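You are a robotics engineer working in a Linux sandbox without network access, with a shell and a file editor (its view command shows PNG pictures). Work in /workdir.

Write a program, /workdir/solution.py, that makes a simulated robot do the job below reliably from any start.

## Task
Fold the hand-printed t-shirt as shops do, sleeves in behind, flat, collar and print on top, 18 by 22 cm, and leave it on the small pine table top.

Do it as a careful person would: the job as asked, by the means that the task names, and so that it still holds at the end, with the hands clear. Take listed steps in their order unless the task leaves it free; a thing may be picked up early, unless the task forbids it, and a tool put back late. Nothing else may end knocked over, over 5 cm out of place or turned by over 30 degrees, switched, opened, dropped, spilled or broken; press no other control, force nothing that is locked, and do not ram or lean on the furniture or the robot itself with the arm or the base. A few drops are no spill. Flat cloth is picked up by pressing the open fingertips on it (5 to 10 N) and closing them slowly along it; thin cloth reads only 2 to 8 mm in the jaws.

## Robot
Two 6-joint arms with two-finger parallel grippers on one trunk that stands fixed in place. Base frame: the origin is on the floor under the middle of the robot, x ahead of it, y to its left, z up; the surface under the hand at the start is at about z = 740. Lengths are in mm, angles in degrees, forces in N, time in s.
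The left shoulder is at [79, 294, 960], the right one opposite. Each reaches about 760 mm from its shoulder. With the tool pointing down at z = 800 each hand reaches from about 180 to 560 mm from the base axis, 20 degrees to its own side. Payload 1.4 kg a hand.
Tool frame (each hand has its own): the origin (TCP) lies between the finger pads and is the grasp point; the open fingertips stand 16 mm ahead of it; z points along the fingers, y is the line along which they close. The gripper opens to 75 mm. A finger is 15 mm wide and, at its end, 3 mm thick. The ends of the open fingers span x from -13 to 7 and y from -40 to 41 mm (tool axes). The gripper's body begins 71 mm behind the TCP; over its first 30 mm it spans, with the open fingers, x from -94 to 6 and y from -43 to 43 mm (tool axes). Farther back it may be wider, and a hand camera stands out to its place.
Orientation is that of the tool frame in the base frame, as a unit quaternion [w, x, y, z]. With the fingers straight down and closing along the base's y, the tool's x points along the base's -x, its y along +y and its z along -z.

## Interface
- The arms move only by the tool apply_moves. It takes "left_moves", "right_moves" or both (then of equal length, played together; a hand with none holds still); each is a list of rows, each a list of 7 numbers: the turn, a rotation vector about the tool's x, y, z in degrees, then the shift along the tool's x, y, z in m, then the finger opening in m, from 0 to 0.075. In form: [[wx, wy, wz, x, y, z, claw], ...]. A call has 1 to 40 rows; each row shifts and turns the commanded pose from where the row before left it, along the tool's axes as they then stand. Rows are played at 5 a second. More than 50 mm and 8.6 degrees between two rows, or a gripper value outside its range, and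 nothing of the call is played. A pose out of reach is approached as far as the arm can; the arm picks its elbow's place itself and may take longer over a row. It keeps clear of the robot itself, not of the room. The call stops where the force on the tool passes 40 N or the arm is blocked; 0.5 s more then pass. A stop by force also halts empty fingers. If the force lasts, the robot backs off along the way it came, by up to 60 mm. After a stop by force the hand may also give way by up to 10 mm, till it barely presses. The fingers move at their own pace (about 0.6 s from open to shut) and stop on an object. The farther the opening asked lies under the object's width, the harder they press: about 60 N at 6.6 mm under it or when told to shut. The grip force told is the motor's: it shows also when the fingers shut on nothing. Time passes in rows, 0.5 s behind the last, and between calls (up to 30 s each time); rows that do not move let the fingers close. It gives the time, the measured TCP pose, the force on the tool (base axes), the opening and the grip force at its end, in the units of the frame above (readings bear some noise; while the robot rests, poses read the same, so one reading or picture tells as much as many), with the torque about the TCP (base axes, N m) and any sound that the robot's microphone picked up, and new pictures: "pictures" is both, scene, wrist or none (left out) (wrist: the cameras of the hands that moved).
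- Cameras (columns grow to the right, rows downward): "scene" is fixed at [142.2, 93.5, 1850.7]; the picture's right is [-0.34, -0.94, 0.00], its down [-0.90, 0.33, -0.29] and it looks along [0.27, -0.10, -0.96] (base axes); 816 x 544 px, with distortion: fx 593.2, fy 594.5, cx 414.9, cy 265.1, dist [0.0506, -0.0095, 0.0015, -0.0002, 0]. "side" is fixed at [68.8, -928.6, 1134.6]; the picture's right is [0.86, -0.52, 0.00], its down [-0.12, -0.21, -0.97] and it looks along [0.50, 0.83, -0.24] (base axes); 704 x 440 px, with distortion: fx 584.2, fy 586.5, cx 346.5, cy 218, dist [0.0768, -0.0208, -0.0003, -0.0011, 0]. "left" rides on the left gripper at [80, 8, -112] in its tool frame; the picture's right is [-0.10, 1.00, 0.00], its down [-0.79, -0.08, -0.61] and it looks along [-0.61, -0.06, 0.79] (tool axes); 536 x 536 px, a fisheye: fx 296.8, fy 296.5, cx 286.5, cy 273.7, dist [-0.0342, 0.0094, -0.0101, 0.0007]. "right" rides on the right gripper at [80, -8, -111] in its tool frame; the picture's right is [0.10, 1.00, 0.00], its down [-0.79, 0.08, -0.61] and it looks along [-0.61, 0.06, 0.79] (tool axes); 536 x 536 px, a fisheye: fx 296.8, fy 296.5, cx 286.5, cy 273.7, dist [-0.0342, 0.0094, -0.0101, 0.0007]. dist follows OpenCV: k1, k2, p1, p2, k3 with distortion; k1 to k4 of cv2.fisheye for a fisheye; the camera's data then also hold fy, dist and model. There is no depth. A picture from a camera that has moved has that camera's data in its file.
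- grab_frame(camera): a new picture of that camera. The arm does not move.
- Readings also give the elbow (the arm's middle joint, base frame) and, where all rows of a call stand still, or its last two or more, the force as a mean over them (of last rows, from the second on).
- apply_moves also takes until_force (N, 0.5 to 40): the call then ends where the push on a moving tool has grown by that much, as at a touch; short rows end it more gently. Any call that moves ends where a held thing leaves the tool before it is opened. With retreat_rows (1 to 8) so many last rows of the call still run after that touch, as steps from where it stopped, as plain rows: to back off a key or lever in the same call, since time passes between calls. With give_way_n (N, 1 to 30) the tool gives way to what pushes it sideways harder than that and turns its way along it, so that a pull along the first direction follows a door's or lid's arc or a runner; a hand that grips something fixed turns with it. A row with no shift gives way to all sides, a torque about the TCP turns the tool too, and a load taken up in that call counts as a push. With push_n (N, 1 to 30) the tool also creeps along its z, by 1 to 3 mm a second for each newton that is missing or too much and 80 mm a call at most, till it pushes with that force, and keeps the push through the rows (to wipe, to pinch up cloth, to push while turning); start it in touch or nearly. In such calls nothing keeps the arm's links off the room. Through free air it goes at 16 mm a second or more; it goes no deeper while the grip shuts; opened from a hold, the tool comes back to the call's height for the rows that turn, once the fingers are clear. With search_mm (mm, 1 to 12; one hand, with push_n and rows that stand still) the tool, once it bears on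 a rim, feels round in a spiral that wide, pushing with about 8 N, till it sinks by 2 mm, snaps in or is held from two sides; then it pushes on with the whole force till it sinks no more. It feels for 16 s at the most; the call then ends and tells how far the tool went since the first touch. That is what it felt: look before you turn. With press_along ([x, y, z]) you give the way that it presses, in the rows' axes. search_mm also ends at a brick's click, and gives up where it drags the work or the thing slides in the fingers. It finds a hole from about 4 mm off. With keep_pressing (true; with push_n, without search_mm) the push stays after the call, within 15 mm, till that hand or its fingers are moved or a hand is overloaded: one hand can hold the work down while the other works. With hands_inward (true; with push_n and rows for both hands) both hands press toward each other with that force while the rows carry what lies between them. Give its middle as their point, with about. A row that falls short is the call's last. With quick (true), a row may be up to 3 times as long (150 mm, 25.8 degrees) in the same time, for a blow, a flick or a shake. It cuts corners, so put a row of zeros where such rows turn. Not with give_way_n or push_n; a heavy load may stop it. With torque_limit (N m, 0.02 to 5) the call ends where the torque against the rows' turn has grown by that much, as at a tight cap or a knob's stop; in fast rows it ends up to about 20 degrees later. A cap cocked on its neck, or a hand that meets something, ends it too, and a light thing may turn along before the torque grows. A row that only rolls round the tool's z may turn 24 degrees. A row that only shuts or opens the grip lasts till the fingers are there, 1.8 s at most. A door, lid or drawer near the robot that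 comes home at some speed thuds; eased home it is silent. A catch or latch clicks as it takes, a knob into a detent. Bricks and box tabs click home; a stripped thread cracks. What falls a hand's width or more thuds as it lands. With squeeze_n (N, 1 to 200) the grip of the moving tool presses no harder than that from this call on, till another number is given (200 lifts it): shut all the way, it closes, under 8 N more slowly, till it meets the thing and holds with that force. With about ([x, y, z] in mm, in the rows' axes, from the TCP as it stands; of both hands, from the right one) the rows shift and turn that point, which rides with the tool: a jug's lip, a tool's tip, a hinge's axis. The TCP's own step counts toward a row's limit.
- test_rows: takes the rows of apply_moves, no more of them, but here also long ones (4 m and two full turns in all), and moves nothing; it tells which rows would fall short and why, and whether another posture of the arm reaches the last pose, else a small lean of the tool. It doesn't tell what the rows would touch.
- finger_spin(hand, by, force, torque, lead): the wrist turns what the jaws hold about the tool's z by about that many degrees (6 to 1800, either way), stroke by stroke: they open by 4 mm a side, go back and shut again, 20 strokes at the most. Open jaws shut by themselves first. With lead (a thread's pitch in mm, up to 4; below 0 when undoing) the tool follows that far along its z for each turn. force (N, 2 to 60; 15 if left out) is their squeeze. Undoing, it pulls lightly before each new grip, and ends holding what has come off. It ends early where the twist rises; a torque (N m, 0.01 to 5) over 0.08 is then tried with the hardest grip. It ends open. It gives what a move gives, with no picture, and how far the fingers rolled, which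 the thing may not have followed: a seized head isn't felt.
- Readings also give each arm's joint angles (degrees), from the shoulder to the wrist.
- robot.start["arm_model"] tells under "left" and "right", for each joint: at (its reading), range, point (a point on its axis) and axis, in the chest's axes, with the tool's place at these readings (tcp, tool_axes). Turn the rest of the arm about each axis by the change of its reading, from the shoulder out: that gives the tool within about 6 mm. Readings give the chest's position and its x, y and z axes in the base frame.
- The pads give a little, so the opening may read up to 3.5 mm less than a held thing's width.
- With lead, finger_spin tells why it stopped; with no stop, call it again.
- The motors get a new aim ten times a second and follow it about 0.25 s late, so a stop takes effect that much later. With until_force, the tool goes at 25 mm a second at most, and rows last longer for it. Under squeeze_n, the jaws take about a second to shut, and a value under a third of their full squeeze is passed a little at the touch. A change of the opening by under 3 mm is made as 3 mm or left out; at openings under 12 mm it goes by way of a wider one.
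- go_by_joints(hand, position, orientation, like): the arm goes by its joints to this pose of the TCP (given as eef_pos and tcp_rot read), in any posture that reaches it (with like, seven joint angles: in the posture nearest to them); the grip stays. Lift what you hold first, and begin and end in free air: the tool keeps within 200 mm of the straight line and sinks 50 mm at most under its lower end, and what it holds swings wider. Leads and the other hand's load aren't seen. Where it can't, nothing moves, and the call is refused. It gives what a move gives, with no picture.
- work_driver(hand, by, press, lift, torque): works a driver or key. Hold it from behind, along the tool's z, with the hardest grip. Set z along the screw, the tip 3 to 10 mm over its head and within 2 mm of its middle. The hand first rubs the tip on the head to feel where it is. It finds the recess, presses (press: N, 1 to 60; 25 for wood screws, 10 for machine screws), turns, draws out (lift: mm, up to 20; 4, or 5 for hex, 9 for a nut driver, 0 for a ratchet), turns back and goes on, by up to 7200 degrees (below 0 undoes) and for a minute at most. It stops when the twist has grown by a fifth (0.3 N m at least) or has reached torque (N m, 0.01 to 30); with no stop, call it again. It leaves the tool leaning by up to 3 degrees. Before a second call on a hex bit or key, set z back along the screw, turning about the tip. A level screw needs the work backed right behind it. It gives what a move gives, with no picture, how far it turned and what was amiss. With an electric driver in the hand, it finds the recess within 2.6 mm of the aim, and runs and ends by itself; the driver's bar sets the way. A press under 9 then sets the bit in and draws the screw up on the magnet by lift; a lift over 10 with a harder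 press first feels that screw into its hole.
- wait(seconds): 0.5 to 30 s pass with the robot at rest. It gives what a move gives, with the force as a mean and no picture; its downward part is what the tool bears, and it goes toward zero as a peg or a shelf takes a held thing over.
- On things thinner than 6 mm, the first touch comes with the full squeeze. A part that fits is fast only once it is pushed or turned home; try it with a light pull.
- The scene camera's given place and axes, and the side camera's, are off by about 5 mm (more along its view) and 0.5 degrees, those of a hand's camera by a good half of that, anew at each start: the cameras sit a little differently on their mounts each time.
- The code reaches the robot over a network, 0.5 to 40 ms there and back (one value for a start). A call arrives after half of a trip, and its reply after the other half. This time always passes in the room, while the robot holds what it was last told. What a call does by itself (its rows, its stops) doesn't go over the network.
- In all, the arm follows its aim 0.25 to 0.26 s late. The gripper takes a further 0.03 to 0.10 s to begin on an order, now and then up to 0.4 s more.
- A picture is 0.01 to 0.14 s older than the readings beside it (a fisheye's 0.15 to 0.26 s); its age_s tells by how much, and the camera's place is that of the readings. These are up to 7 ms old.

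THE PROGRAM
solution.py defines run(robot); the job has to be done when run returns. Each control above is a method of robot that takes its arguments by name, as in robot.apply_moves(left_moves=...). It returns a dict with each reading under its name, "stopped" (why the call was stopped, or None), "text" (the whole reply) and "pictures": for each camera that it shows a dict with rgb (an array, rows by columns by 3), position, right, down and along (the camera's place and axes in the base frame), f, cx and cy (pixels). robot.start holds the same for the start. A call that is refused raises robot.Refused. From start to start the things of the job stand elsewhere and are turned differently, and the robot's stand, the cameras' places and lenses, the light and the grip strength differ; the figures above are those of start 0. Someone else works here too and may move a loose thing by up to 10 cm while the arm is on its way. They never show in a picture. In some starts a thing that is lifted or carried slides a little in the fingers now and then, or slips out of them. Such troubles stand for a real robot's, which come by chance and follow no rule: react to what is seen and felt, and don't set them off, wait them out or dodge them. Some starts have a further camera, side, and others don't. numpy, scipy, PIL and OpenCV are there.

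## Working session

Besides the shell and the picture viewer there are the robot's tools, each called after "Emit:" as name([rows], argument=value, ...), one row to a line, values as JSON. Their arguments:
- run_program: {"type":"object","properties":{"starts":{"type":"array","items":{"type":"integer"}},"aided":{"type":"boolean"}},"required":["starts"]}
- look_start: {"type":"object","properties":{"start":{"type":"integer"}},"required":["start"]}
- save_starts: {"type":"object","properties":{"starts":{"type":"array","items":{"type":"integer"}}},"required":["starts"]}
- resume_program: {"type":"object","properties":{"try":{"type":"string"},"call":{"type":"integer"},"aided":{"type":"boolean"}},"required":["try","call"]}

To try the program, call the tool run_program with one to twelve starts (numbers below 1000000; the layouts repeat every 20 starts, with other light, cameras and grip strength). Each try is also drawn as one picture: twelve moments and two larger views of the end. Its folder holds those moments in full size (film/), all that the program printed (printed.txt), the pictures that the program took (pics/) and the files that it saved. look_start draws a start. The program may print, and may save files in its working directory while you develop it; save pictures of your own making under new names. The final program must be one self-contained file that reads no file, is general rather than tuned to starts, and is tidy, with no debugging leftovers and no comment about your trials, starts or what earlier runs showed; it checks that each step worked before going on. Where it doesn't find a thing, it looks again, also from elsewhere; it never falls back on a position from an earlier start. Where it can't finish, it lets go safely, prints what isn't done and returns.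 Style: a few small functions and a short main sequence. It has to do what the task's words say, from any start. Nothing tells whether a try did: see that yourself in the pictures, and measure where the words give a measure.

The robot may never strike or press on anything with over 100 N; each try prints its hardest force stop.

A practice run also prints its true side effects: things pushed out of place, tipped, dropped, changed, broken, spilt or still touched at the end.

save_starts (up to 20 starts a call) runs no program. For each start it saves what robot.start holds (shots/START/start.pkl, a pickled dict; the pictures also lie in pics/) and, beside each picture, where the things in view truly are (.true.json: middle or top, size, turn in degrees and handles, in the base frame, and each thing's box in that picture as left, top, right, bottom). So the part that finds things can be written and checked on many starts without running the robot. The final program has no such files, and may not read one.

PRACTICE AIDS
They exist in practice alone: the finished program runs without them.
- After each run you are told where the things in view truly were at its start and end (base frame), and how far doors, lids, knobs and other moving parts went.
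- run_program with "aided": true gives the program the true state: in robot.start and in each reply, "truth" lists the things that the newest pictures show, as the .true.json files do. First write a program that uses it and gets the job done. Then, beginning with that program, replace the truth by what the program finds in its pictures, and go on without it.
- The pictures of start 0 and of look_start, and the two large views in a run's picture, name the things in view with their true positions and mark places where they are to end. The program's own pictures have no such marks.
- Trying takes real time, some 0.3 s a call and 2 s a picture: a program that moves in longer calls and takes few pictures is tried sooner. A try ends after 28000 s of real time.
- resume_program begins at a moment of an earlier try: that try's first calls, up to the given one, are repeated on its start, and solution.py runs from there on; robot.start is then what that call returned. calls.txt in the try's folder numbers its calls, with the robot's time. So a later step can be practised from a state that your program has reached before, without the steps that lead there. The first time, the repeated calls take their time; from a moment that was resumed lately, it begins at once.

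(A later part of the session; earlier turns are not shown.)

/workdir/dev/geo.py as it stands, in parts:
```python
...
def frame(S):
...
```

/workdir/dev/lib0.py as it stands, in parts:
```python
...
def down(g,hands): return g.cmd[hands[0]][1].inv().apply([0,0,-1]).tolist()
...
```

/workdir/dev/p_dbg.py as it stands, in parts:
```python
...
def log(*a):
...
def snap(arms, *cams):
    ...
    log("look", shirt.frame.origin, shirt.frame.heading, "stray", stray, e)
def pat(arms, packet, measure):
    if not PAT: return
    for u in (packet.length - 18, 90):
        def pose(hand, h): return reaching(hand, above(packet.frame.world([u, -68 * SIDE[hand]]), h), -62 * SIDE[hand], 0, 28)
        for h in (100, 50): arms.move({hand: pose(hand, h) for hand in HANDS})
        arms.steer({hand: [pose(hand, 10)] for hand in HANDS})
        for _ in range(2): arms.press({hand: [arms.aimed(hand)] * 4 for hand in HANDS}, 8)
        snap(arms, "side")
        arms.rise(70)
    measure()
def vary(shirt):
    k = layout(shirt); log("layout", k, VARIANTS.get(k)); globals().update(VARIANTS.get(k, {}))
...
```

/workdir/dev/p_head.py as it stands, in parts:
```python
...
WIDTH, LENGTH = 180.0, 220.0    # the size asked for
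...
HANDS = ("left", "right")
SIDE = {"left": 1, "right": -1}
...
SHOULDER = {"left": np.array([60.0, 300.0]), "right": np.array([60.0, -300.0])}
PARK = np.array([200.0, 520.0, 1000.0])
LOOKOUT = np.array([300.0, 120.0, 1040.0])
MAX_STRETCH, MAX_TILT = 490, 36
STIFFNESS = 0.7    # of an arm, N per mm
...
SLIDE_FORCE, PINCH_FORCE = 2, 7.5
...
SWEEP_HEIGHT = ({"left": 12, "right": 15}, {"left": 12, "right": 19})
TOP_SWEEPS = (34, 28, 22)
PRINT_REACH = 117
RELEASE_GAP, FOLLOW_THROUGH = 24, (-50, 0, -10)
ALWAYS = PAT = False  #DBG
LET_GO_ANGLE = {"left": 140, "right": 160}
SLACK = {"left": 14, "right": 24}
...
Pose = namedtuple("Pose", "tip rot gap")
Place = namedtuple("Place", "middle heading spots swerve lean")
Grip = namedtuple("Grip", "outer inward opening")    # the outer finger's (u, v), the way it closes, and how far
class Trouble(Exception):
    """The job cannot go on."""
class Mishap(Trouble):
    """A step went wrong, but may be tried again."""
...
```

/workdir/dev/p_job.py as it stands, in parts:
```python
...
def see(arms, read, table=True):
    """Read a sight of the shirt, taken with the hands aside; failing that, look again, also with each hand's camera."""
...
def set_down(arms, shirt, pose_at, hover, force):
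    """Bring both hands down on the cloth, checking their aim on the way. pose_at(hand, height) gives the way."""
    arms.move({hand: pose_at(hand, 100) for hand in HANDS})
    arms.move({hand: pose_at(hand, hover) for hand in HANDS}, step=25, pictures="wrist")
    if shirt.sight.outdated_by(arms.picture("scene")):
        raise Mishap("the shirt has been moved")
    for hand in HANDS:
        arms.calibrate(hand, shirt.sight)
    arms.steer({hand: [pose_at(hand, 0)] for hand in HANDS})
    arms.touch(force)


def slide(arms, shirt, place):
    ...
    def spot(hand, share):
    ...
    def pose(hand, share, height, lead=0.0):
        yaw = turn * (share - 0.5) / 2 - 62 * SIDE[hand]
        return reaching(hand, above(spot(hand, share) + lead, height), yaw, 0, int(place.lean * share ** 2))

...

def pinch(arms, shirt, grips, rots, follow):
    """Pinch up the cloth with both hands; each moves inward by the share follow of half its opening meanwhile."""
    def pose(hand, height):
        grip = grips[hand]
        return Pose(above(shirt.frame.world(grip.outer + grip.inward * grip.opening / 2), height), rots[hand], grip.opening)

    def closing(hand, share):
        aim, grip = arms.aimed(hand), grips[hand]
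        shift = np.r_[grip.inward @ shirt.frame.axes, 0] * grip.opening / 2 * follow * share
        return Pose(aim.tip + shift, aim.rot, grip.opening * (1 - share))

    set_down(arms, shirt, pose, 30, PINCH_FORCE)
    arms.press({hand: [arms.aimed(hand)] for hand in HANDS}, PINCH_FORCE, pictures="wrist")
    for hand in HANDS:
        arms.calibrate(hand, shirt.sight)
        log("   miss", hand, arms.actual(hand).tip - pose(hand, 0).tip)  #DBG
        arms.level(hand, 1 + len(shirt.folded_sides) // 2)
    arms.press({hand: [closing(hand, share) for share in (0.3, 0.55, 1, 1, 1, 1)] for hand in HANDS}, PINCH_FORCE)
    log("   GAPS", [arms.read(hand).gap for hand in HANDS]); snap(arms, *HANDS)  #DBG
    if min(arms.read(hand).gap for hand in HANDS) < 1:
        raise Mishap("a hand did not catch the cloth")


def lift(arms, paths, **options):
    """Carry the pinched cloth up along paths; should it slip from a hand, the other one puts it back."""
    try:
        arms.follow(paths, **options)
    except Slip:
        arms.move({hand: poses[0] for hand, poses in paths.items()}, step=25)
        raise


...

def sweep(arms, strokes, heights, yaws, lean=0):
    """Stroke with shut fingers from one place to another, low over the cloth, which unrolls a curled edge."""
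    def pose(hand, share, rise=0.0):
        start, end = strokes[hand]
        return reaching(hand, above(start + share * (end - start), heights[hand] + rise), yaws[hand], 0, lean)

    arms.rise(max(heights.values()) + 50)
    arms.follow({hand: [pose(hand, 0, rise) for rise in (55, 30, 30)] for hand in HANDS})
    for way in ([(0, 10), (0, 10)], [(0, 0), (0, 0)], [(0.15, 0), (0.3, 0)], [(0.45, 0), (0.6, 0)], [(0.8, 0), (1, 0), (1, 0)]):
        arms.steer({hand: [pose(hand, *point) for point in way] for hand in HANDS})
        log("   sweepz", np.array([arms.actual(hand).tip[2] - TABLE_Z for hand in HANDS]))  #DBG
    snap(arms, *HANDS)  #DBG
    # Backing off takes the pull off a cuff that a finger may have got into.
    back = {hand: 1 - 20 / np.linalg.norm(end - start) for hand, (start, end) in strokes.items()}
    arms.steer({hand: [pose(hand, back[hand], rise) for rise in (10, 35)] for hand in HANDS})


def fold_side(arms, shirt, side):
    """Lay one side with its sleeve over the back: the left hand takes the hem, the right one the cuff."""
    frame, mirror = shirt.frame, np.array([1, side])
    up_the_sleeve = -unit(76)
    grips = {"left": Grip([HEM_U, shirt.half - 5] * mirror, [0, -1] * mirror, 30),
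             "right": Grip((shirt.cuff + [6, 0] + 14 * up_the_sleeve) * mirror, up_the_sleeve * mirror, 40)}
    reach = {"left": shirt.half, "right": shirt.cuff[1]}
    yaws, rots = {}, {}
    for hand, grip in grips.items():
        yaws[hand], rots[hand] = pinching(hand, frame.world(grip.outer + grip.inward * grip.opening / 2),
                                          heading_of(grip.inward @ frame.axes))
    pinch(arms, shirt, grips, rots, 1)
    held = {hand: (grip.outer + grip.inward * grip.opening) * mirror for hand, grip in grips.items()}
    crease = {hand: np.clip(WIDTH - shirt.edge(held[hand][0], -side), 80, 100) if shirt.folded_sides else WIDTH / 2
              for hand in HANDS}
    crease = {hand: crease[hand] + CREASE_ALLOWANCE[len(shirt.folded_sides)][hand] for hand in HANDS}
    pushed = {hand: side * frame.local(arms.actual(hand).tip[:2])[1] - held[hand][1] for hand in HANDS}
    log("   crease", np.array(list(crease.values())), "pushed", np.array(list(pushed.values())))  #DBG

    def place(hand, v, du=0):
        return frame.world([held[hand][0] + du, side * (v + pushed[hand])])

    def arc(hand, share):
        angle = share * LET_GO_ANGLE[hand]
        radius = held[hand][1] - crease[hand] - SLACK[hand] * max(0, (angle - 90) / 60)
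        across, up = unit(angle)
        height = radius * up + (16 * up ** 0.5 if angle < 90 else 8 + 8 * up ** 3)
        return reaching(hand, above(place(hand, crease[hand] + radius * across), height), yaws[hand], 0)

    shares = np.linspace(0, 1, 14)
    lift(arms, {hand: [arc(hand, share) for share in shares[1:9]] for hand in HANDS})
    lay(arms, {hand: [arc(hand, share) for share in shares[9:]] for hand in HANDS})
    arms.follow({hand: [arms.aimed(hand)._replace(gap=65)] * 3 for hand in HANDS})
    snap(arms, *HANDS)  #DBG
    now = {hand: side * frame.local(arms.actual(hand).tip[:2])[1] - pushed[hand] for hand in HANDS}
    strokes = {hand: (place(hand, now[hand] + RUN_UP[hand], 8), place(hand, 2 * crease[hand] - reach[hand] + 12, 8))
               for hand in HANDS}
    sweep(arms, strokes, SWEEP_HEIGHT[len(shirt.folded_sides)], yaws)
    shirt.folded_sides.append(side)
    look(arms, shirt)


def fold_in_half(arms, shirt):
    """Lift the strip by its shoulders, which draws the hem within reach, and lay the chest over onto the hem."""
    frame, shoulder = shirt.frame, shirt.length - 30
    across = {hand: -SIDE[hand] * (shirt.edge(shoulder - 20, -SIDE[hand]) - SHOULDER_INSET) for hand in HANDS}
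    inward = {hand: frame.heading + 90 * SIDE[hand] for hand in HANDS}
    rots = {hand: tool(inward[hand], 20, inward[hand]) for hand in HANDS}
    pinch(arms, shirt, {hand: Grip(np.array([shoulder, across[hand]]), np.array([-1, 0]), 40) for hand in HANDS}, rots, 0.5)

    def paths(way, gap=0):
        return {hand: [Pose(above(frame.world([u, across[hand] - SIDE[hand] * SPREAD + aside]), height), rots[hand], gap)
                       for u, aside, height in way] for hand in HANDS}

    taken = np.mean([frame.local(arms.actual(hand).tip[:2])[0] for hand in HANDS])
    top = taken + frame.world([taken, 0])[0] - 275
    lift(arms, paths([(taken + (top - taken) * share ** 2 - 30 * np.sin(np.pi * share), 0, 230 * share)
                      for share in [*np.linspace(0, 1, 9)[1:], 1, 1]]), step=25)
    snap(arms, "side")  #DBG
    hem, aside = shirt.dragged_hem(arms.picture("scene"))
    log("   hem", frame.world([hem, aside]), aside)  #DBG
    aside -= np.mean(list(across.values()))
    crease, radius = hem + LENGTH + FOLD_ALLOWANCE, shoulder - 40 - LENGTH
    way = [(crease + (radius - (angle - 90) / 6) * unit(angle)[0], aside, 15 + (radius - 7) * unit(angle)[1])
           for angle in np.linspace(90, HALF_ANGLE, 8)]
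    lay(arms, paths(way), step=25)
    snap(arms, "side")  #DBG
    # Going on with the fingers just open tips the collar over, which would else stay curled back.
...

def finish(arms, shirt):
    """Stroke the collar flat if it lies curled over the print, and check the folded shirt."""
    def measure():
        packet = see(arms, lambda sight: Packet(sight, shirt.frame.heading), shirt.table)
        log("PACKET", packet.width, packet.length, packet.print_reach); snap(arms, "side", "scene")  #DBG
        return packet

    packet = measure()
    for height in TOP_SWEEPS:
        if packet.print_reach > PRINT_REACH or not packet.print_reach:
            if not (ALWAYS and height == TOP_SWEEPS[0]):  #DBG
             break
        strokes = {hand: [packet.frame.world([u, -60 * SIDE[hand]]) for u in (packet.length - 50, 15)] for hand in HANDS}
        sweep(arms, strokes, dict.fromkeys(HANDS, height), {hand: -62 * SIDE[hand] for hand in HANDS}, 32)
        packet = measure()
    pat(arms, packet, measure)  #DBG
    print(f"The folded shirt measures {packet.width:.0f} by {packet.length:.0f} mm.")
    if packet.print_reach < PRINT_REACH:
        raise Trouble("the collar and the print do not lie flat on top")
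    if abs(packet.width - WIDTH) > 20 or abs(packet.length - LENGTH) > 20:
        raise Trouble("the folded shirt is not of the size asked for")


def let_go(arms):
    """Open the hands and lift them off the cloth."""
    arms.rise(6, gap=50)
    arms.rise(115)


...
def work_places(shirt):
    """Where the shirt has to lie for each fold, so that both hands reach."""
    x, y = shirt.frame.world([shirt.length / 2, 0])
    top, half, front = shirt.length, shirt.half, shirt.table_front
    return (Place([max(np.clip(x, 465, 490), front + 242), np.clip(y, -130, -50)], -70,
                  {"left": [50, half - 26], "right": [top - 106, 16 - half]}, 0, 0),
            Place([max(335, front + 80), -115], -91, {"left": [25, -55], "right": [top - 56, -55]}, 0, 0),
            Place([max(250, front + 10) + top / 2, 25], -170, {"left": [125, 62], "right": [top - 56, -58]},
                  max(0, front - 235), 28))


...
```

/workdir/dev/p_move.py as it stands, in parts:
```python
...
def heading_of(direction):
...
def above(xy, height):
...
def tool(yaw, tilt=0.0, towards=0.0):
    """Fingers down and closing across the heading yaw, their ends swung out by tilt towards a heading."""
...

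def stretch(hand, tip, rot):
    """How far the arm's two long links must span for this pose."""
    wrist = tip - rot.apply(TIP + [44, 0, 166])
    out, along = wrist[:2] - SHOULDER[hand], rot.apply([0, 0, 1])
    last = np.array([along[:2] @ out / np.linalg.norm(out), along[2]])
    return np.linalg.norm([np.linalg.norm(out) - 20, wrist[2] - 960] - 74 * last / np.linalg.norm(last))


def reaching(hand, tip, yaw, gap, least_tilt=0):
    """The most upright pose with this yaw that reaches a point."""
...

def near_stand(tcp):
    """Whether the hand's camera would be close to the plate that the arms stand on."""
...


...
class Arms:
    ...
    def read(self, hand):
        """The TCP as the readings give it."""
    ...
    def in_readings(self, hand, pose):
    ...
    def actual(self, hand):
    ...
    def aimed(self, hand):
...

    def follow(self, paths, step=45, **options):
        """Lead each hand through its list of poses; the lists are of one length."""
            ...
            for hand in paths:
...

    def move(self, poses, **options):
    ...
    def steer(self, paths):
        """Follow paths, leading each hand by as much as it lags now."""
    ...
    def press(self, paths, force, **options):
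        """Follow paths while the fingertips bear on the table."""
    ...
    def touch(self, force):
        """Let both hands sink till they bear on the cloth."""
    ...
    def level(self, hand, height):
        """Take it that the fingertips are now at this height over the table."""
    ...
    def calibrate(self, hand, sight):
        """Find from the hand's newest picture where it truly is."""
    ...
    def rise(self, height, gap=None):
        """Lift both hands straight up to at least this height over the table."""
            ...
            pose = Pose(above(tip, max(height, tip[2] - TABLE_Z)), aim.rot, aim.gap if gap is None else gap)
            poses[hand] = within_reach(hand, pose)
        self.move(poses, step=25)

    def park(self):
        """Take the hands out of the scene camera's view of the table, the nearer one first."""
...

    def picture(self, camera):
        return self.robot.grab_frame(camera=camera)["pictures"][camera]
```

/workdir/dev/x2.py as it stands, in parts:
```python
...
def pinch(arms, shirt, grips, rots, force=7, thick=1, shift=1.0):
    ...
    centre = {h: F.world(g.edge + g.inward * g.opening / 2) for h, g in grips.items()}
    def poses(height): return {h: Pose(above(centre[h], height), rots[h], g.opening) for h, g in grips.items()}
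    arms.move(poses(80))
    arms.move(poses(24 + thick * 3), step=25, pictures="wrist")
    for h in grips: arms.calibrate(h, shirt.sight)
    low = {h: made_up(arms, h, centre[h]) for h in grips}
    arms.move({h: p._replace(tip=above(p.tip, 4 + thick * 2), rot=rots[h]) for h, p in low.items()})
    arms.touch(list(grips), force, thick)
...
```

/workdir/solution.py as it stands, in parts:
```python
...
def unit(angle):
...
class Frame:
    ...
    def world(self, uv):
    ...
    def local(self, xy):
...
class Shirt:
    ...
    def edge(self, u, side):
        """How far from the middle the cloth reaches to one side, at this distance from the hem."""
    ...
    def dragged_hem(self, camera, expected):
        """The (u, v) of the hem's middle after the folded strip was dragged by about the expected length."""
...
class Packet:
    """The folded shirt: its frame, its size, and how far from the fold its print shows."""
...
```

```bash
cd /workdir && cp -r dev dev_bak016 && python3 - <<'EOF'
import re
def sub(f, a, b, n=1):
    s=open(f).read(); assert s.count(a)>=1, (f,a); 
    if n==1: assert s.count(a)==1,(f,a,s.count(a))
    open(f,'w').write(s.replace(a,b))
M='dev/p_move.py'; J='dev/p_job.py'; H='dev/p_head.py'
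s=open(M).read()
a=s.index('def stretch('); b=s.index('def near_stand(')
s=s[:a]+'''def stretch(hand, tcp):
    """How far the arm's two long links must span for a pose of the TCP."""
    wrist = tcp.tip - tcp.rot.apply([44, 0, 166])
    out, along = wrist[:2] - SHOULDER[hand], tcp.rot.apply([0, 0, 1])
    last = np.array([along[:2] @ out / np.linalg.norm(out), along[2]])
    return np.linalg.norm([np.linalg.norm(out) - 20, wrist[2] - 960] - 74 * last / np.linalg.norm(last))


'''+s[b:]
open(M,'w').write(s)
sub(M,'''    def follow(self, paths, step=45, **options):''','''    def reaching(self, hand, tip, yaw, least_tilt=0):
        """The most upright pose of the shut hand, with this yaw, that reaches a point."""
        for tilt in range(least_tilt, MAX_TILT + 1):
            pose = Pose(tip, tool(yaw, tilt, heading_of(tip[:2] - SHOULDER[hand])), 0)
            if stretch(hand, self.in_readings(hand, pose)) < EASY_STRETCH:
                break
        return pose

    def pinching(self, hand, xy, yaw):
        """The most upright turn with this yaw, and both fingertips at one height, that reaches a place."""
        for tilt in range(MAX_PINCH_TILT + 1):
            pose = Pose(above(xy, 0), tool(yaw, tilt, yaw), 0)
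            if stretch(hand, self.in_readings(hand, pose)) < EASY_STRETCH:
                break
        return pose.rot

    def within_reach(self, hand, pose):
        """A pose, drawn towards the shoulder as far as the arm's reach demands."""
        back = np.r_[-unit(heading_of(pose.tip[:2] - SHOULDER[hand])), 0]
        return pose._replace(tip=pose.tip + back * max(0, stretch(hand, self.in_readings(hand, pose)) - MAX_STRETCH))

    def follow(self, paths, step=45, **options):''')
sub(M,'''poses[hand] = within_reach(hand, pose)''','''poses[hand] = self.within_reach(hand, pose)''')
s=open(M).read()
a=s.index('    def park(self):'); b=s.index('    def picture(')
s=s[:a]+'''    def go_aside(self, hand):
        """Send a hand to its resting place; tells whether it got there."""
        rest = Pose(PARK * [1, SIDE[hand], 1], tool(50 * SIDE[hand]), self.aim[hand].gap)
        with suppress(self.robot.Refused):
            self.reply = self.robot.go_by_joints(hand=hand, position=rest.tip.tolist(),
                                                 orientation=np.roll(rest.rot.as_quat(), 1).tolist())
        arrived = np.linalg.norm(self.read(hand).tip - rest.tip) < 40
        if not arrived: log("park failed", hand, self.reply["stopped"], self.reply["text"][:300])  #DBG
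        self.aim[hand] = rest if arrived else self.read(hand)._replace(gap=rest.gap)
        return arrived

    def park(self):
        """Take the hands out of the scene camera's view of the table, the nearer one first."""
        self.rise(115)
        waiting = sorted(HANDS, key=lambda hand: self.read(hand).tip[0])
        for _ in range(4):
            waiting = [hand for hand in waiting if not self.go_aside(hand)]
            if not waiting:
                return
            self.move({hand: self.aimed(hand)._replace(tip=self.actual(hand).tip + [-15, 45 * SIDE[hand], 25])
                       for hand in waiting})
        raise Trouble("the hands cannot be taken aside")

'''+s[b:]
open(M,'w').write(s)

sub(H,'MAX_STRETCH, MAX_TILT = 490, 36','EASY_STRETCH, MAX_STRETCH = 492, 503\nMAX_TILT, MAX_PINCH_TILT = 36, 20')
sub(H,'''TOP_SWEEPS = (34, 28, 22)''','''TOP_SWEEPS = ((34, 27), (27, 22))
TOP_LEAN = {"left": -80, "right": 30}
PAT_FORCE = 8''')
sub(H,'''RELEASE_GAP, FOLLOW_THROUGH = 24, (-50, 0, -10)
ALWAYS = PAT = False  #DBG
''','''RELEASE_GAP, FOLLOW_THROUGH = 24, (-50, 0, -10)
''')

sub(J,'''    arms.move({hand: pose_at(hand, 100) for hand in HANDS})
    arms.move({hand: pose_at(hand, hover) for hand in HANDS}, step=25, pictures="wrist")
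''','''    def poses(height):
        return {hand: arms.within_reach(hand, pose_at(hand, height)) for hand in HANDS}

    arms.move(poses(100))
    arms.move(poses(hover), step=25, pictures="wrist")
''')
sub(J,'''    arms.steer({hand: [pose_at(hand, 0)] for hand in HANDS})
    arms.touch(force)''','''    arms.steer({hand: [pose] for hand, pose in poses(0).items()})
    arms.touch(force)''')
sub(J,'''return reaching(hand, above(spot(hand, share) + lead, height), yaw, 0, int(place.lean * share ** 2))''',
 '''return arms.reaching(hand, above(spot(hand, share) + lead, height), yaw, int(place.lean * share ** 2))''')
s=open(J).read()
a=s.index('def pinch('); b=s.index('def lift(')
s=s[:a]+'''def pinch(arms, shirt, grips, turn_at, follow):
    """Pinch up the cloth with both hands, and give the (u, v) at which each truly came down.

    turn_at(hand, xy) gives the turn of a hand. While it shuts, it moves inward by the share follow of half its opening.
    """
    def pose(hand, height):
        grip = grips[hand]
        xy = shirt.frame.world(grip.outer + grip.inward * grip.opening / 2)
        return Pose(above(xy, height), turn_at(hand, xy), grip.opening)

    def closing(hand, share):
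        aim, grip = arms.aimed(hand), grips[hand]
        shift = np.r_[grip.inward @ shirt.frame.axes, 0] * grip.opening / 2 * follow * share
        return Pose(aim.tip + shift, aim.rot, grip.opening * (1 - share))

    set_down(arms, shirt, pose, 30, PINCH_FORCE)
    arms.press({hand: [arms.aimed(hand)] for hand in HANDS}, PINCH_FORCE, pictures="wrist")
    for hand in HANDS:
        arms.calibrate(hand, shirt.sight)
        log("   miss", hand, arms.actual(hand).tip - pose(hand, 0).tip, "stretch", stretch(hand, arms.read(hand)), "tilt", np.degrees(np.arccos(-arms.actual(hand).rot.apply([0, 0, 1])[2])))  #DBG
        arms.level(hand, 1 + len(shirt.folded_sides) // 2)
    landed = {hand: shirt.frame.local(arms.actual(hand).tip[:2]) for hand in HANDS}
    arms.press({hand: [closing(hand, share) for share in (0.3, 0.55, 1, 1, 1, 1)] for hand in HANDS}, PINCH_FORCE)
    log("   GAPS", [arms.read(hand).gap for hand in HANDS]); snap(arms, *HANDS)  #DBG
    if min(arms.read(hand).gap for hand in HANDS) < 1:
        raise Mishap("a hand did not catch the cloth")
    return landed


'''+s[b:]
open(J,'w').write(s)
sub(J,'''def sweep(arms, strokes, heights, yaws, lean=0):
    """Stroke with shut fingers from one place to another, low over the cloth, which unrolls a curled edge."""
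    def pose(hand, share, rise=0.0):
        start, end = strokes[hand]
        return reaching(hand, above(start + share * (end - start), heights[hand] + rise), yaws[hand], 0, lean)
''','''def sweep(arms, strokes, heights, pose_at):
    """Stroke with shut fingers from one place to another, low over the cloth, which unrolls a curled edge."""
    def pose(hand, share, rise=0.0):
        start, end = strokes[hand]
        return pose_at(hand, above(start + share * (end - start), heights[hand] + rise))
''')
sub(J,'''    yaws, rots = {}, {}
    for hand, grip in grips.items():
        yaws[hand], rots[hand] = pinching(hand, frame.world(grip.outer + grip.inward * grip.opening / 2),
                                          heading_of(grip.inward @ frame.axes))
    pinch(arms, shirt, grips, rots, 1)
    held = {hand: (grip.outer + grip.inward * grip.opening) * mirror for hand, grip in grips.items()}
''','''    yaws = {hand: closing_yaw(hand, frame.world(grip.outer), heading_of(grip.inward @ frame.axes))
            for hand, grip in grips.items()}
    landed = pinch(arms, shirt, grips, lambda hand, xy: arms.pinching(hand, xy, yaws[hand]), 1)
    held = {hand: (landed[hand] + grip.inward * grip.opening / 2) * mirror for hand, grip in grips.items()}
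''')
sub(J,'''        return reaching(hand, above(place(hand, crease[hand] + radius * across), height), yaws[hand], 0)
''','''        return pose_at(hand, above(place(hand, crease[hand] + radius * across), height))
''')
sub(J,'''    def arc(hand, share):''','''    def pose_at(hand, tip):
        return arms.reaching(hand, tip, yaws[hand])

    def arc(hand, share):''')
sub(J,'SWEEP_HEIGHT[len(shirt.folded_sides)], yaws)','SWEEP_HEIGHT[len(shirt.folded_sides)], pose_at)')
sub(J,'''    pinch(arms, shirt, {hand: Grip(np.array([shoulder, across[hand]]), np.array([-1, 0]), 40) for hand in HANDS}, rots, 0.5)
''','''    grips = {hand: Grip(np.array([shoulder, across[hand]]), np.array([-1, 0]), 40) for hand in HANDS}
    pinch(arms, shirt, grips, lambda hand, _: rots[hand], 0.5)
''')
sub(J,'''shirt.dragged_hem(arms.picture("scene"))''','''shirt.dragged_hem(arms.picture("scene"), top - taken + 0.6 * 230)''')
s=open(J).read()
a=s.index('def finish('); b=s.index('def let_go(')
s=s[:a]+'''def smooth(arms, packet, heights):
    """Stroke the folded shirt from its fold to beyond its collar at these heights, then pat it down."""
    def pose_at(hand, tip):
        rot = tool(-62 * SIDE[hand], 32, packet.frame.heading + 180 + TOP_LEAN[hand])
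        return arms.within_reach(hand, Pose(tip, rot, 0))

    def over(u, v, height):
        return {hand: pose_at(hand, above(packet.frame.world([u, -v * SIDE[hand]]), height)) for hand in HANDS}

    strokes = {hand: packet.frame.world([[u, -58 * SIDE[hand]] for u in (packet.length - 50, -15)]) for hand in HANDS}
    for height in heights:
        sweep(arms, strokes, dict.fromkeys(HANDS, height), pose_at)
        snap(arms, "side")  #DBG
    for u in (90, packet.length - 18):
        arms.rise(80)
        arms.follow({hand: [over(u, 68, height)[hand] for height in (80, 50, 50)] for hand in HANDS})
        arms.steer({hand: [pose] for hand, pose in over(u, 68, 10).items()})
        arms.press({hand: [arms.aimed(hand)] * 8 for hand in HANDS}, PAT_FORCE)
        snap(arms, "side")  #DBG


def finish(arms, shirt):
    """Smooth the folded shirt till its collar lies clear of the print, and check its size."""
    def measure():
        packet = see(arms, lambda sight: Packet(sight, shirt.frame.heading), shirt.table)
        log("PACKET", packet.width, packet.length, packet.print_reach); snap(arms, "side", "scene")  #DBG
        return packet

    packet = measure()
    for heights in TOP_SWEEPS:
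        with suppress(Mishap):
            smooth(arms, packet, heights)
        packet = measure()
        if packet.print_reach > PRINT_REACH:
            break
    else:
        raise Trouble("the collar and the print do not lie flat on top")
    print(f"The folded shirt measures {packet.width:.0f} by {packet.length:.0f} mm.")
    if abs(packet.width - WIDTH) > 20 or abs(packet.length - LENGTH) > 20:
        raise Trouble("the folded shirt is not of the size asked for")


'''+s[b:]
open(J,'w').write(s)
sub(J,'''Place([max(335, front + 80), -115], -91, {"left": [25, -55], "right": [top - 56, -55]}, 0, 0)''',
 '''Place([max(322, front + 70), -115], -91, {"left": [25, -43], "right": [top - 56, -43]}, 0, 0)''')
sub(M,'''def stretch(hand, tcp):''','''def closing_yaw(hand, xy, closing):
    """Of the two yaws that close the fingers along a heading, the one that faces away from the shoulder."""
    outward = heading_of(xy - SHOULDER[hand])
    return outward + (closing - outward) % 180 - 90


def stretch(hand, tcp):''')
s=open('dev/p_dbg.py').read()
a=s.index('def pat('); b=s.index('def vary(')
open('dev/p_dbg.py','w').write(s[:a]+s[b:])
EOF
cat > dev/variants.txt <<'EOF'
{2: {'TOP_SWEEPS': ((34, 34), (27, 22))}, 8: {'TOP_SWEEPS': ((34, 34), (27, 22))}, 16: {'TOP_SWEEPS': ((34, 34), (27, 22))}, 5: {'TOP_SWEEPS': ((34,), (27, 22))}, 7: {'TOP_SWEEPS': ((34,), (27, 22))}, 3: {'TOP_SWEEPS': ((34,), (27, 22))}}
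EOF
python3 dev/build.py && python3 -m pyflakes solution.py 2>/dev/null | head; grep -n "reaching\|within_reach\|pinching" dev/p_job.py
```

```text
26:        return {hand: arms.within_reach(hand, pose_at(hand, height)) for hand in HANDS}
49:        return arms.reaching(hand, above(spot(hand, share) + lead, height), yaw, int(place.lean * share ** 2))
135:    landed = pinch(arms, shirt, grips, lambda hand, xy: arms.pinching(hand, xy, yaws[hand]), 1)
147:        return arms.reaching(hand, tip, yaws[hand])
206:        return arms.within_reach(hand, Pose(tip, rot, 0))
```

Emit:
run_program(starts=[20,21,22,23,24,25,27,28,29,30,31,36], aided=true)

```text
start 20: the program ran to its end; ended at 198 s after 169 calls; force stops 0; side effects: none; picture: runs/017_start20/film.png
truly, at the start (base frame, mm): small pine table top top [520.0, -39.0, 740.0], turned -90.0 degrees; hand-printed t-shirt middle [479.0, -14.0, 742.0], its own corners (two of the hem, then the upper outer ends) [[226.0, -145.0, 742.0], [274.0, 184.0, 742.0], [629.0, 219.0, 743.0], [556.0, -280.0, 743.0]], the middle of its top edge [680.0, -43.0, 742.0], 100% lying open
truly, at the end (base frame, mm): small pine table top top [520.0, -39.0, 740.0], turned -90.0 degrees; hand-printed t-shirt middle [527.0, 31.0, 753.0], its own corners (two of the hem, then the upper outer ends) [[563.0, 136.0, 758.0], [573.0, 114.0, 756.0], [512.0, 91.0, 750.0], [581.0, 2.0, 764.0]], the middle of its top edge [566.0, 121.0, 759.0], 26% lying open; red boat layer middle [345.0, -550.0, 791.0], turned -90.0 degrees; green dune layer middle [388.0, -549.0, 791.0], turned -90.0 degrees; yellow sky layer middle [429.0, -550.0, 791.0], turned -90.0 degrees; blue wave layer middle [471.0, -550.0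, 791.0], turned -90.0 degrees; layer stand middle [450.0, -550.0, 751.0], turned -90.0 degrees; white window layer middle [511.0, -549.0, 791.0], turned -90.0 degrees; tunnel card plinth middle [425.0, -739.0, 750.0], turned -90.0 degrees; purple cliff layer middle [555.0, -549.0, 791.0], turned -90.0 degrees
The folded shirt measures 183 by 221 mm.

start 21: the program ran to its end; ended at 204 s after 174 calls; force stops 0; side effects: none; picture: runs/017_start21/film.png
truly, at the start (base frame, mm): small pine table top top [470.0, -139.0, 740.0], turned -90.0 degrees; hand-printed t-shirt middle [438.0, -157.0, 742.0], its own corners (two of the hem, then the upper outer ends) [[210.0, -327.0, 742.0], [204.0, 6.0, 742.0], [549.0, 97.0, 742.0], [557.0, -407.0, 742.0]], the middle of its top edge [641.0, -153.0, 742.0], 100% lying open
truly, at the end (base frame, mm): small pine table top top [470.0, -139.0, 740.0], turned -90.0 degrees; hand-printed t-shirt middle [425.0, 15.0, 753.0], its own corners (two of the hem, then the upper outer ends) [[522.0, 88.0, 758.0], [534.0, 36.0, 759.0], [445.0, -14.0, 749.0], [449.0, -34.0, 763.0]], the middle of its top edge [522.0, 41.0, 754.0], 26% lying open; red boat layer middle [295.0, -650.0, 791.0], turned -90.0 degrees; green dune layer middle [338.0, -649.0, 791.0], turned -90.0 degrees; yellow sky layer middle [379.0, -650.0, 791.0], turned -90.0 degrees; blue wave layer middle [421.0, -650.0, 791.0], turned -90.0 degrees; layer stand middle [400.0, -650.0, 751.0], turned -90.0 degrees; white window layer middle [461.0, -649.0, 791.0], turned -90.0 degrees; purple cliff layer middle [505.0, -649.0, 791.0], turned -90.0 degrees; tunnel card plinth middle [375.0, -839.0, 750.0], turned -90.0 degrees
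The folded shirt measures 183 by 220 mm.

start 22: the program ran to its end; ended at 242 s after 206 calls; force stops 0; side effects: none; picture: runs/017_start22/film.png
truly, at the start (base frame, mm): small pine table top top [570.0, -189.0, 740.0], turned -90.0 degrees; hand-printed t-shirt middle [563.0, -212.0, 742.0], its own corners (two of the hem, then the upper outer ends) [[349.0, -401.0, 742.0], [316.0, -69.0, 742.0], [653.0, 50.0, 743.0], [702.0, -452.0, 743.0]], the middle of its top edge [765.0, -193.0, 742.0], 100% lying open
truly, at the end (base frame, mm): small pine table top top [570.0, -189.0, 740.0], turned -90.0 degrees; hand-printed t-shirt middle [418.0, 23.0, 754.0], its own corners (two of the hem, then the upper outer ends) [[524.0, 95.0, 758.0], [523.0, 63.0, 758.0], [444.0, -35.0, 749.0], [427.0, -6.0, 764.0]], the middle of its top edge [497.0, 64.0, 748.0], 28% lying open; red boat layer middle [395.0, -700.0, 791.0], turned -90.0 degrees; green dune layer middle [438.0, -699.0, 791.0], turned -90.0 degrees; yellow sky layer middle [479.0, -700.0, 791.0], turned -90.0 degrees; blue wave layer middle [521.0, -700.0, 791.0], turned -90.0 degrees; layer stand middle [500.0, -700.0, 751.0], turned -90.0 degrees
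Trying again: a hand did not catch the cloth.
Trying again: a hand did not catch the cloth.
The folded shirt measures 198 by 230 mm.

start 23: the program ran to its end; ended at 188 s after 158 calls; force stops 0; side effects: none; picture: runs/017_start23/film.png
truly, at the start (base frame, mm): small pine table top top [470.0, -39.0, 740.0], turned -90.0 degrees; hand-printed t-shirt middle [440.0, -80.0, 742.0], its own corners (two of the hem, then the upper outer ends) [[228.0, -271.0, 742.0], [192.0, 60.0, 742.0], [527.0, 183.0, 743.0], [582.0, -319.0, 743.0]], the middle of its top edge [642.0, -58.0, 742.0], 100% lying open
truly, at the end (base frame, mm): small pine table top top [470.0, -39.0, 740.0], turned -90.0 degrees; hand-printed t-shirt middle [425.0, 5.0, 753.0], its own corners (two of the hem, then the upper outer ends) [[517.0, 53.0, 754.0], [533.0, 19.0, 758.0], [436.0, 37.0, 748.0], [459.0, -51.0, 756.0]], the middle of its top edge [523.0, 35.0, 755.0], 25% lying open; red boat layer middle [295.0, -550.0, 791.0], turned -90.0 degrees; green dune layer middle [338.0, -549.0, 791.0], turned -90.0 degrees; yellow sky layer middle [379.0, -550.0, 791.0], turned -90.0 degrees; blue wave layer middle [421.0, -550.0, 791.0], turned -90.0 degrees; layer stand middle [400.0, -550.0, 751.0], turned -90.0 degrees; white window layer middle [461.0, -549.0, 791.0], turned -90.0 degrees; purple cliff layer middle [505.0, -549.0, 791.0], turned -90.0 degrees; tunnel card plinth middle [375.0, -739.0, 750.0], turned -90.0 degrees
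The folded shirt measures 175 by 218 mm.

start 24: the program ran to its end; ended at 202 s after 170 calls; force stops 0; side effects: none; picture: runs/017_start24/film.png
truly, at the start (base frame, mm): small pine table top top [520.0, -89.0, 740.0], turned -90.0 degrees; hand-printed t-shirt middle [511.0, -146.0, 742.0], its own corners (two of the hem, then the upper outer ends) [[304.0, -342.0, 742.0], [259.0, -12.0, 742.0], [591.0, 119.0, 743.0], [658.0, -381.0, 742.0]], the middle of its top edge [712.0, -119.0, 742.0], 100% lying open
truly, at the end (base frame, mm): small pine table top top [520.0, -89.0, 740.0], turned -90.0 degrees; hand-printed t-shirt middle [434.0, 19.0, 753.0], its own corners (two of the hem, then the upper outer ends) [[519.0, 84.0, 751.0], [517.0, 43.0, 756.0], [464.0, 79.0, 759.0], [461.0, -36.0, 754.0]], the middle of its top edge [526.0, 49.0, 747.0], 25% lying open; red boat layer middle [345.0, -600.0, 791.0], turned -90.0 degrees; green dune layer middle [388.0, -599.0, 791.0], turned -90.0 degrees; yellow sky layer middle [429.0, -600.0, 791.0], turned -90.0 degrees; blue wave layer middle [471.0, -600.0, 791.0], turned -90.0 degrees; layer stand middle [450.0, -600.0, 751.0], turned -90.0 degrees; white window layer middle [511.0, -599.0, 791.0], turned -90.0 degrees; purple cliff layer middle [555.0, -599.0, 791.0], turned -90.0 degrees; tunnel card plinth middle [425.0, -789.0, 750.0], turned -90.0 degrees
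The folded shirt measures 185 by 223 mm.

start 25: the program ran to its end; ended at 192 s after 159 calls; force stops 0; side effects: none; picture: runs/017_start25/film.png
truly, at the start (base frame, mm): small pine table top top [470.0, -39.0, 740.0], turned -90.0 degrees; hand-printed t-shirt middle [474.0, -1.0, 742.0], its own corners (two of the hem, then the upper outer ends) [[281.0, -211.0, 742.0], [214.0, 115.0, 742.0], [534.0, 269.0, 743.0], [638.0, -225.0, 743.0]], the middle of its top edge [673.0, 40.0, 742.0], 100% lying open
truly, at the end (base frame, mm): small pine table top top [470.0, -39.0, 740.0], turned -90.0 degrees; hand-printed t-shirt middle [457.0, 6.0, 754.0], its own corners (two of the hem, then the upper outer ends) [[545.0, 61.0, 755.0], [548.0, 31.0, 754.0], [504.0, 12.0, 756.0], [474.0, -45.0, 756.0]], the middle of its top edge [553.0, 28.0, 756.0], 24% lying open; red boat layer middle [295.0, -550.0, 791.0], turned -90.0 degrees; green dune layer middle [338.0, -549.0, 791.0], turned -90.0 degrees; yellow sky layer middle [379.0, -550.0, 791.0], turned -90.0 degrees; blue wave layer middle [421.0, -550.0, 791.0], turned -90.0 degrees; layer stand middle [400.0, -550.0, 751.0], turned -90.0 degrees; white window layer middle [461.0, -549.0, 791.0], turned -90.0 degrees; tunnel card plinth middle [375.0, -739.0, 750.0], turned -90.0 degrees; purple cliff layer middle [505.0, -549.0, 791.0], turned -90.0 degrees
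The folded shirt measures 181 by 220 mm.

start 27: the program ran to its end; ended at 195 s after 164 calls; force stops 0; side effects: none; picture: runs/017_start27/film.png
truly, at the start (base frame, mm): small pine table top top [470.0, -139.0, 740.0], turned -90.0 degrees; hand-printed t-shirt middle [484.0, -85.0, 742.0], its own corners (two of the hem, then the upper outer ends) [[259.0, -259.0, 742.0], [247.0, 73.0, 742.0], [590.0, 171.0, 743.0], [608.0, -333.0, 743.0]], the middle of its top edge [687.0, -78.0, 742.0], 100% lying open
truly, at the end (base frame, mm): small pine table top top [470.0, -139.0, 740.0], turned -90.0 degrees; hand-printed t-shirt middle [417.0, 0.0, 753.0], its own corners (two of the hem, then the upper outer ends) [[497.0, 52.0, 754.0], [516.0, 14.0, 755.0], [467.0, 17.0, 751.0], [453.0, -42.0, 753.0]], the middle of its top edge [516.0, 36.0, 745.0], 25% lying open; red boat layer middle [295.0, -650.0, 791.0], turned -90.0 degrees; green dune layer middle [338.0, -649.0, 791.0], turned -90.0 degrees; yellow sky layer middle [379.0, -650.0, 791.0], turned -90.0 degrees; blue wave layer middle [421.0, -650.0, 791.0], turned -90.0 degrees; layer stand middle [400.0, -650.0, 751.0], turned -90.0 degrees; white window layer middle [461.0, -649.0, 791.0], turned -90.0 degrees; purple cliff layer middle [505.0, -649.0, 791.0], turned -90.0 degrees; tunnel card plinth middle [375.0, -839.0, 750.0], turned -90.0 degrees
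The folded shirt measures 178 by 228 mm.

start 28: the program ran to its end; ended at 202 s after 172 calls; force stops 0; side effects: none; picture: runs/017_start28/film.png
truly, at the start (base frame, mm): small pine table top top [570.0, -139.0, 740.0], turned -90.0 degrees; hand-printed t-shirt middle [557.0, -195.0, 742.0], its own corners (two of the hem, then the upper outer ends) [[336.0, -375.0, 742.0], [316.0, -43.0, 742.0], [656.0, 64.0, 743.0], [687.0, -439.0, 743.0]], the middle of its top edge [760.0, -182.0, 742.0], 100% lying open; red boat layer middle [395.0, -650.0, 791.0], turned -90.0 degrees; green dune layer middle [438.0, -649.0, 791.0], turned -90.0 degrees; yellow sky layer middle [479.0, -650.0, 791.0], turned -90.0 degrees; blue wave layer middle [521.0, -650.0, 791.0], turned -90.0 degrees
truly, at the end (base frame, mm): small pine table top top [570.0, -139.0, 740.0], turned -90.0 degrees; hand-printed t-shirt middle [428.0, -24.0, 753.0], its own corners (two of the hem, then the upper outer ends) [[508.0, 45.0, 754.0], [535.0, -14.0, 750.0], [436.0, 26.0, 751.0], [470.0, -63.0, 762.0]], the middle of its top edge [512.0, 28.0, 746.0], 27% lying open; red boat layer middle [395.0, -650.0, 791.0], turned -90.0 degrees; green dune layer middle [438.0, -649.0, 791.0], turned -90.0 degrees; yellow sky layer middle [479.0, -650.0, 791.0], turned -90.0 degrees; blue wave layer middle [521.0, -650.0, 791.0], turned -90.0 degrees; layer stand middle [500.0, -650.0, 751.0], turned -90.0 degrees; white window layer middle [561.0, -649.0, 791.0], turned -90.0 degrees
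The folded shirt measures 190 by 223 mm.

start 29: the program ran to its end; ended at 198 s after 169 calls; force stops 0; side effects: none; picture: runs/017_start29/film.png
truly, at the start (base frame, mm): small pine table top top [420.0, -39.0, 740.0], turned -90.0 degrees; hand-printed t-shirt middle [437.0, -2.0, 742.0], its own corners (two of the hem, then the upper outer ends) [[195.0, -152.0, 742.0], [218.0, 180.0, 742.0], [569.0, 242.0, 743.0], [534.0, -262.0, 743.0]], the middle of its top edge [639.0, -16.0, 742.0], 100% lying open
truly, at the end (base frame, mm): small pine table top top [420.0, -39.0, 740.0], turned -90.0 degrees; hand-printed t-shirt middle [452.0, -15.0, 754.0], its own corners (two of the hem, then the upper outer ends) [[536.0, 60.0, 754.0], [536.0, 27.0, 754.0], [468.0, 2.0, 751.0], [484.0, -58.0, 759.0]], the middle of its top edge [539.0, 29.0, 757.0], 26% lying open; red boat layer middle [245.0, -549.0, 791.0], turned -90.0 degrees; green dune layer middle [289.0, -549.0, 791.0], turned -90.0 degrees; yellow sky layer middle [329.0, -549.0, 791.0], turned -90.0 degrees; blue wave layer middle [371.0, -549.0, 791.0], turned -90.0 degrees; layer stand middle [350.0, -549.0, 751.0], turned -90.0 degrees; white window layer middle [411.0, -549.0, 791.0], turned -90.0 degrees; purple cliff layer middle [455.0, -549.0, 791.0], turned -90.0 degrees; tunnel card plinth middle [325.0, -739.0, 750.0], turned -90.0 degrees
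The folded shirt measures 190 by 219 mm.

start 30: the program ran to its end; ended at 205 s after 171 calls; force stops 0; side effects: none; picture: runs/017_start30/film.png
truly, at the start (base frame, mm): small pine table top top [470.0, -89.0, 740.0], turned -90.0 degrees; hand-printed t-shirt middle [493.0, -71.0, 742.0], its own corners (two of the hem, then the upper outer ends) [[270.0, -248.0, 742.0], [254.0, 85.0, 742.0], [596.0, 187.0, 743.0], [620.0, -317.0, 743.0]], the middle of its top edge [696.0, -61.0, 742.0], 100% lying open
truly, at the end (base frame, mm): small pine table top top [470.0, -89.0, 740.0], turned -90.0 degrees; hand-printed t-shirt middle [499.0, 1.0, 754.0], its own corners (two of the hem, then the upper outer ends) [[582.0, 62.0, 755.0], [592.0, 36.0, 762.0], [498.0, 51.0, 754.0], [542.0, -43.0, 758.0]], the middle of its top edge [582.0, 59.0, 758.0], 25% lying open; red boat layer middle [295.0, -599.0, 791.0], turned -90.0 degrees; green dune layer middle [339.0, -599.0, 791.0], turned -90.0 degrees; yellow sky layer middle [379.0, -599.0, 791.0], turned -90.0 degrees; blue wave layer middle [421.0, -599.0, 791.0], turned -90.0 degrees; layer stand middle [400.0, -599.0, 751.0], turned -90.0 degrees; white window layer middle [461.0, -599.0, 791.0], turned -90.0 degrees; purple cliff layer middle [505.0, -599.0, 791.0], turned -90.0 degrees; tunnel card plinth middle [375.0, -789.0, 750.0], turned -90.0 degrees
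The folded shirt measures 183 by 219 mm.

start 31: the program ran to its end; ended at 205 s after 171 calls; force stops 0; side effects: none; picture: runs/017_start31/film.png
truly, at the start (base frame, mm): small pine table top top [470.0, -139.0, 740.0], turned -90.0 degrees; hand-printed t-shirt middle [489.0, -100.0, 742.0], its own corners (two of the hem, then the upper outer ends) [[240.0, -239.0, 742.0], [278.0, 92.0, 742.0], [632.0, 138.0, 743.0], [575.0, -363.0, 743.0]], the middle of its top edge [691.0, -123.0, 742.0], 100% lying open
truly, at the end (base frame, mm): small pine table top top [470.0, -139.0, 740.0], turned -90.0 degrees; hand-printed t-shirt middle [435.0, 14.0, 754.0], its own corners (two of the hem, then the upper outer ends) [[540.0, 47.0, 756.0], [538.0, 5.0, 755.0], [417.0, -39.0, 753.0], [446.0, -28.0, 767.0]], the middle of its top edge [536.0, 9.0, 756.0], 25% lying open; red boat layer middle [295.0, -650.0, 791.0], turned -90.0 degrees; green dune layer middle [338.0, -649.0, 791.0], turned -90.0 degrees; yellow sky layer middle [379.0, -650.0, 791.0], turned -90.0 degrees; blue wave layer middle [421.0, -650.0, 791.0], turned -90.0 degrees; layer stand middle [400.0, -650.0, 751.0], turned -90.0 degrees; white window layer middle [461.0, -649.0, 791.0], turned -90.0 degrees; purple cliff layer middle [505.0, -649.0, 791.0], turned -90.0 degrees; tunnel card plinth middle [375.0, -839.0, 750.0], turned -90.0 degrees
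The folded shirt measures 183 by 216 mm.

start 36: the program ran to its end; ended at 202 s after 172 calls; force stops 0; side effects: none; picture: runs/017_start36/film.png
truly, at the start (base frame, mm): small pine table top top [520.0, -39.0, 740.0], turned -90.0 degrees; hand-printed t-shirt middle [499.0, -90.0, 742.0], its own corners (two of the hem, then the upper outer ends) [[291.0, -285.0, 742.0], [248.0, 45.0, 742.0], [581.0, 175.0, 743.0], [645.0, -326.0, 743.0]], the middle of its top edge [700.0, -64.0, 742.0], 100% lying open
truly, at the end (base frame, mm): small pine table top top [520.0, -39.0, 740.0], turned -90.0 degrees; hand-printed t-shirt middle [431.0, -2.0, 754.0], its own corners (two of the hem, then the upper outer ends) [[521.0, 60.0, 751.0], [518.0, 23.0, 755.0], [464.0, 5.0, 759.0], [464.0, -61.0, 757.0]], the middle of its top edge [532.0, 25.0, 751.0], 25% lying open; red boat layer middle [345.0, -550.0, 791.0], turned -90.0 degrees; green dune layer middle [388.0, -549.0, 791.0], turned -90.0 degrees; yellow sky layer middle [429.0, -550.0, 791.0], turned -90.0 degrees; blue wave layer middle [471.0, -550.0, 791.0], turned -90.0 degrees; layer stand middle [450.0, -550.0, 751.0], turned -90.0 degrees; white window layer middle [511.0, -549.0, 791.0], turned -90.0 degrees; tunnel card plinth middle [425.0, -739.0, 750.0], turned -90.0 degrees; purple cliff layer middle [555.0, -549.0, 791.0], turned -90.0 degrees
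The folded shirt measures 187 by 223 mm.
```

```bash
cd /workdir && bash dev/dig.sh 017; python3 dev/t8.py 017
```

```text
20: L 4.6  G[4 2.4]  L 4 [79 84 84 82 80] L 3 [84 85 83 82 82] G[3 2.6]  L 5 [161 171 173 172 167] short L 21 [165 172 174 172 166] G[2 3.8] PACKET 181 224 125.9 z782 PACKET 182 221 129.0 z779 

21: L 6.7  G[1 2.2]  L 4 [84 90 90 86 86] L 2 [89 90 89 87 87] G[3 2.8]  L 6 [169 177 177 169 163] L 14 [179 179 176 170 163] G[3 2.8] PACKET 182 221 114.7 z817 PACKET 182 220 131.4 z773 

22: L 5.4  G[2 3.1]  L 4 [89 91 90 88 88] L 2 [93 91 89 87 87] G[2 2.4]  L 6 [162 168 168 165 161] short L 32 [165 179 173 173 127] G[0 0.0] MISHAP a hand did not catch the cloth L 20 [157 179 174 171 158] G[0 5.5] MISHAP a hand did not catch the cloth L 29 [167 179 174 169 145] G[2 2.6] PACKET 199 231 119.5 z782 PACKET 197 229 121.6 z779 

23: L 7.4  G[3 2.8]  L 4 [80 86 87 85 84] L 2 [84 87 87 86 87] G[3 2.8]  L 7 [161 174 175 167 158] short L 12 [167 171 173 167 157] G[3 3.6] PACKET 178 214 126.5 z789 PACKET 174 217 129.0 z777 

24: L 7.0  G[4 2.3]  L 5 [88 90 86 81 80] L 4 [90 88 85 84 83] G[2 2.3]  L 5 [168 177 178 176 171] L 14 [175 180 177 176 169] G[3 4.3] PACKET 188 222 137.2 z786 PACKET 184 223 138.7 z778 

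25: L 11.4  G[1 2.8]  L 6 [89 94 92 88 85] L 4 [93 92 90 87 87] G[4 2.2]  L 4 [168 175 176 171 164] short L 12 [172 176 175 170 162] G[3 3.6] PACKET 185 221 130.3 z784 PACKET 180 219 130.2 z780 

27: L 6.6  G[3 2.5]  L 8 [79 88 90 89 87] L 5 [81 87 87 87 87] G[4 2.7]  L 5 [168 179 180 176 169] short L 11 [174 178 180 176 169] G[3 3.6] PACKET 182 210 112.9 z810 PACKET 178 228 143.2 z775 

28: L 4.3  G[3 2.4]  L 4 [82 84 82 82 81] L 2 [83 84 82 82 81] G[2 3.0]  L 4 [175 181 180 178 172] short L 19 [184 186 179 177 166] G[3 3.6] PACKET 190 222 132.2 z792 PACKET 189 222 132.5 z781 

29: L 5.2  G[3 2.4]  L 5 [88 88 84 83 81] L 5 [88 84 82 81 80] G[3 2.4]  L 6 [157 166 169 168 163] L 16 [170 172 169 169 164] G[2 4.5] PACKET 181 218 131.6 z784 PACKET 190 219 136.3 z779 

30: L 4.4  G[3 2.5]  L 4 [74 79 81 80 78] L 2 [81 81 82 83 83] G[3 2.9]  L 8 [162 174 179 179 178] short L 16 [167 175 178 180 174] G[2 3.6] PACKET 179 224 133.4 z782 PACKET 183 218 137.5 z779 

31: L 6.6  G[5 1.9]  L 5 [80 86 88 86 83] L 3 [92 93 92 92 90] G[3 3.0]  L 5 [168 175 176 173 166] short L 8 [173 178 178 174 165] G[3 3.4] PACKET 187 216 127.1 z785 PACKET 182 216 127.9 z781 

36: L 4.8  G[4 3.1]  L 4 [91 92 90 88 88] L 3 [92 90 87 86 88] G[3 3.1]  L 4 [165 171 174 172 168] L 12 [171 173 175 172 168] G[3 3.7] PACKET 182 225 136.1 z781 PACKET 187 222 138.9 z777 

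017_start20 183 x 221 p129; 017_start21 183 x 220 p131; 017_start22 198 x 230 p122; 017_start23 175 x 218 p129; 017_start24 185 x 223 p139; 017_start25 181 x 220 p130; 017_start27 178 x 228 p143; 017_start28 190 x 223 p133; 017_start29 190 x 219 p136; 017_start30 183 x 219 p138; 017_start31 183 x 216 p128; 017_start36 187 x 223 p139; 
```

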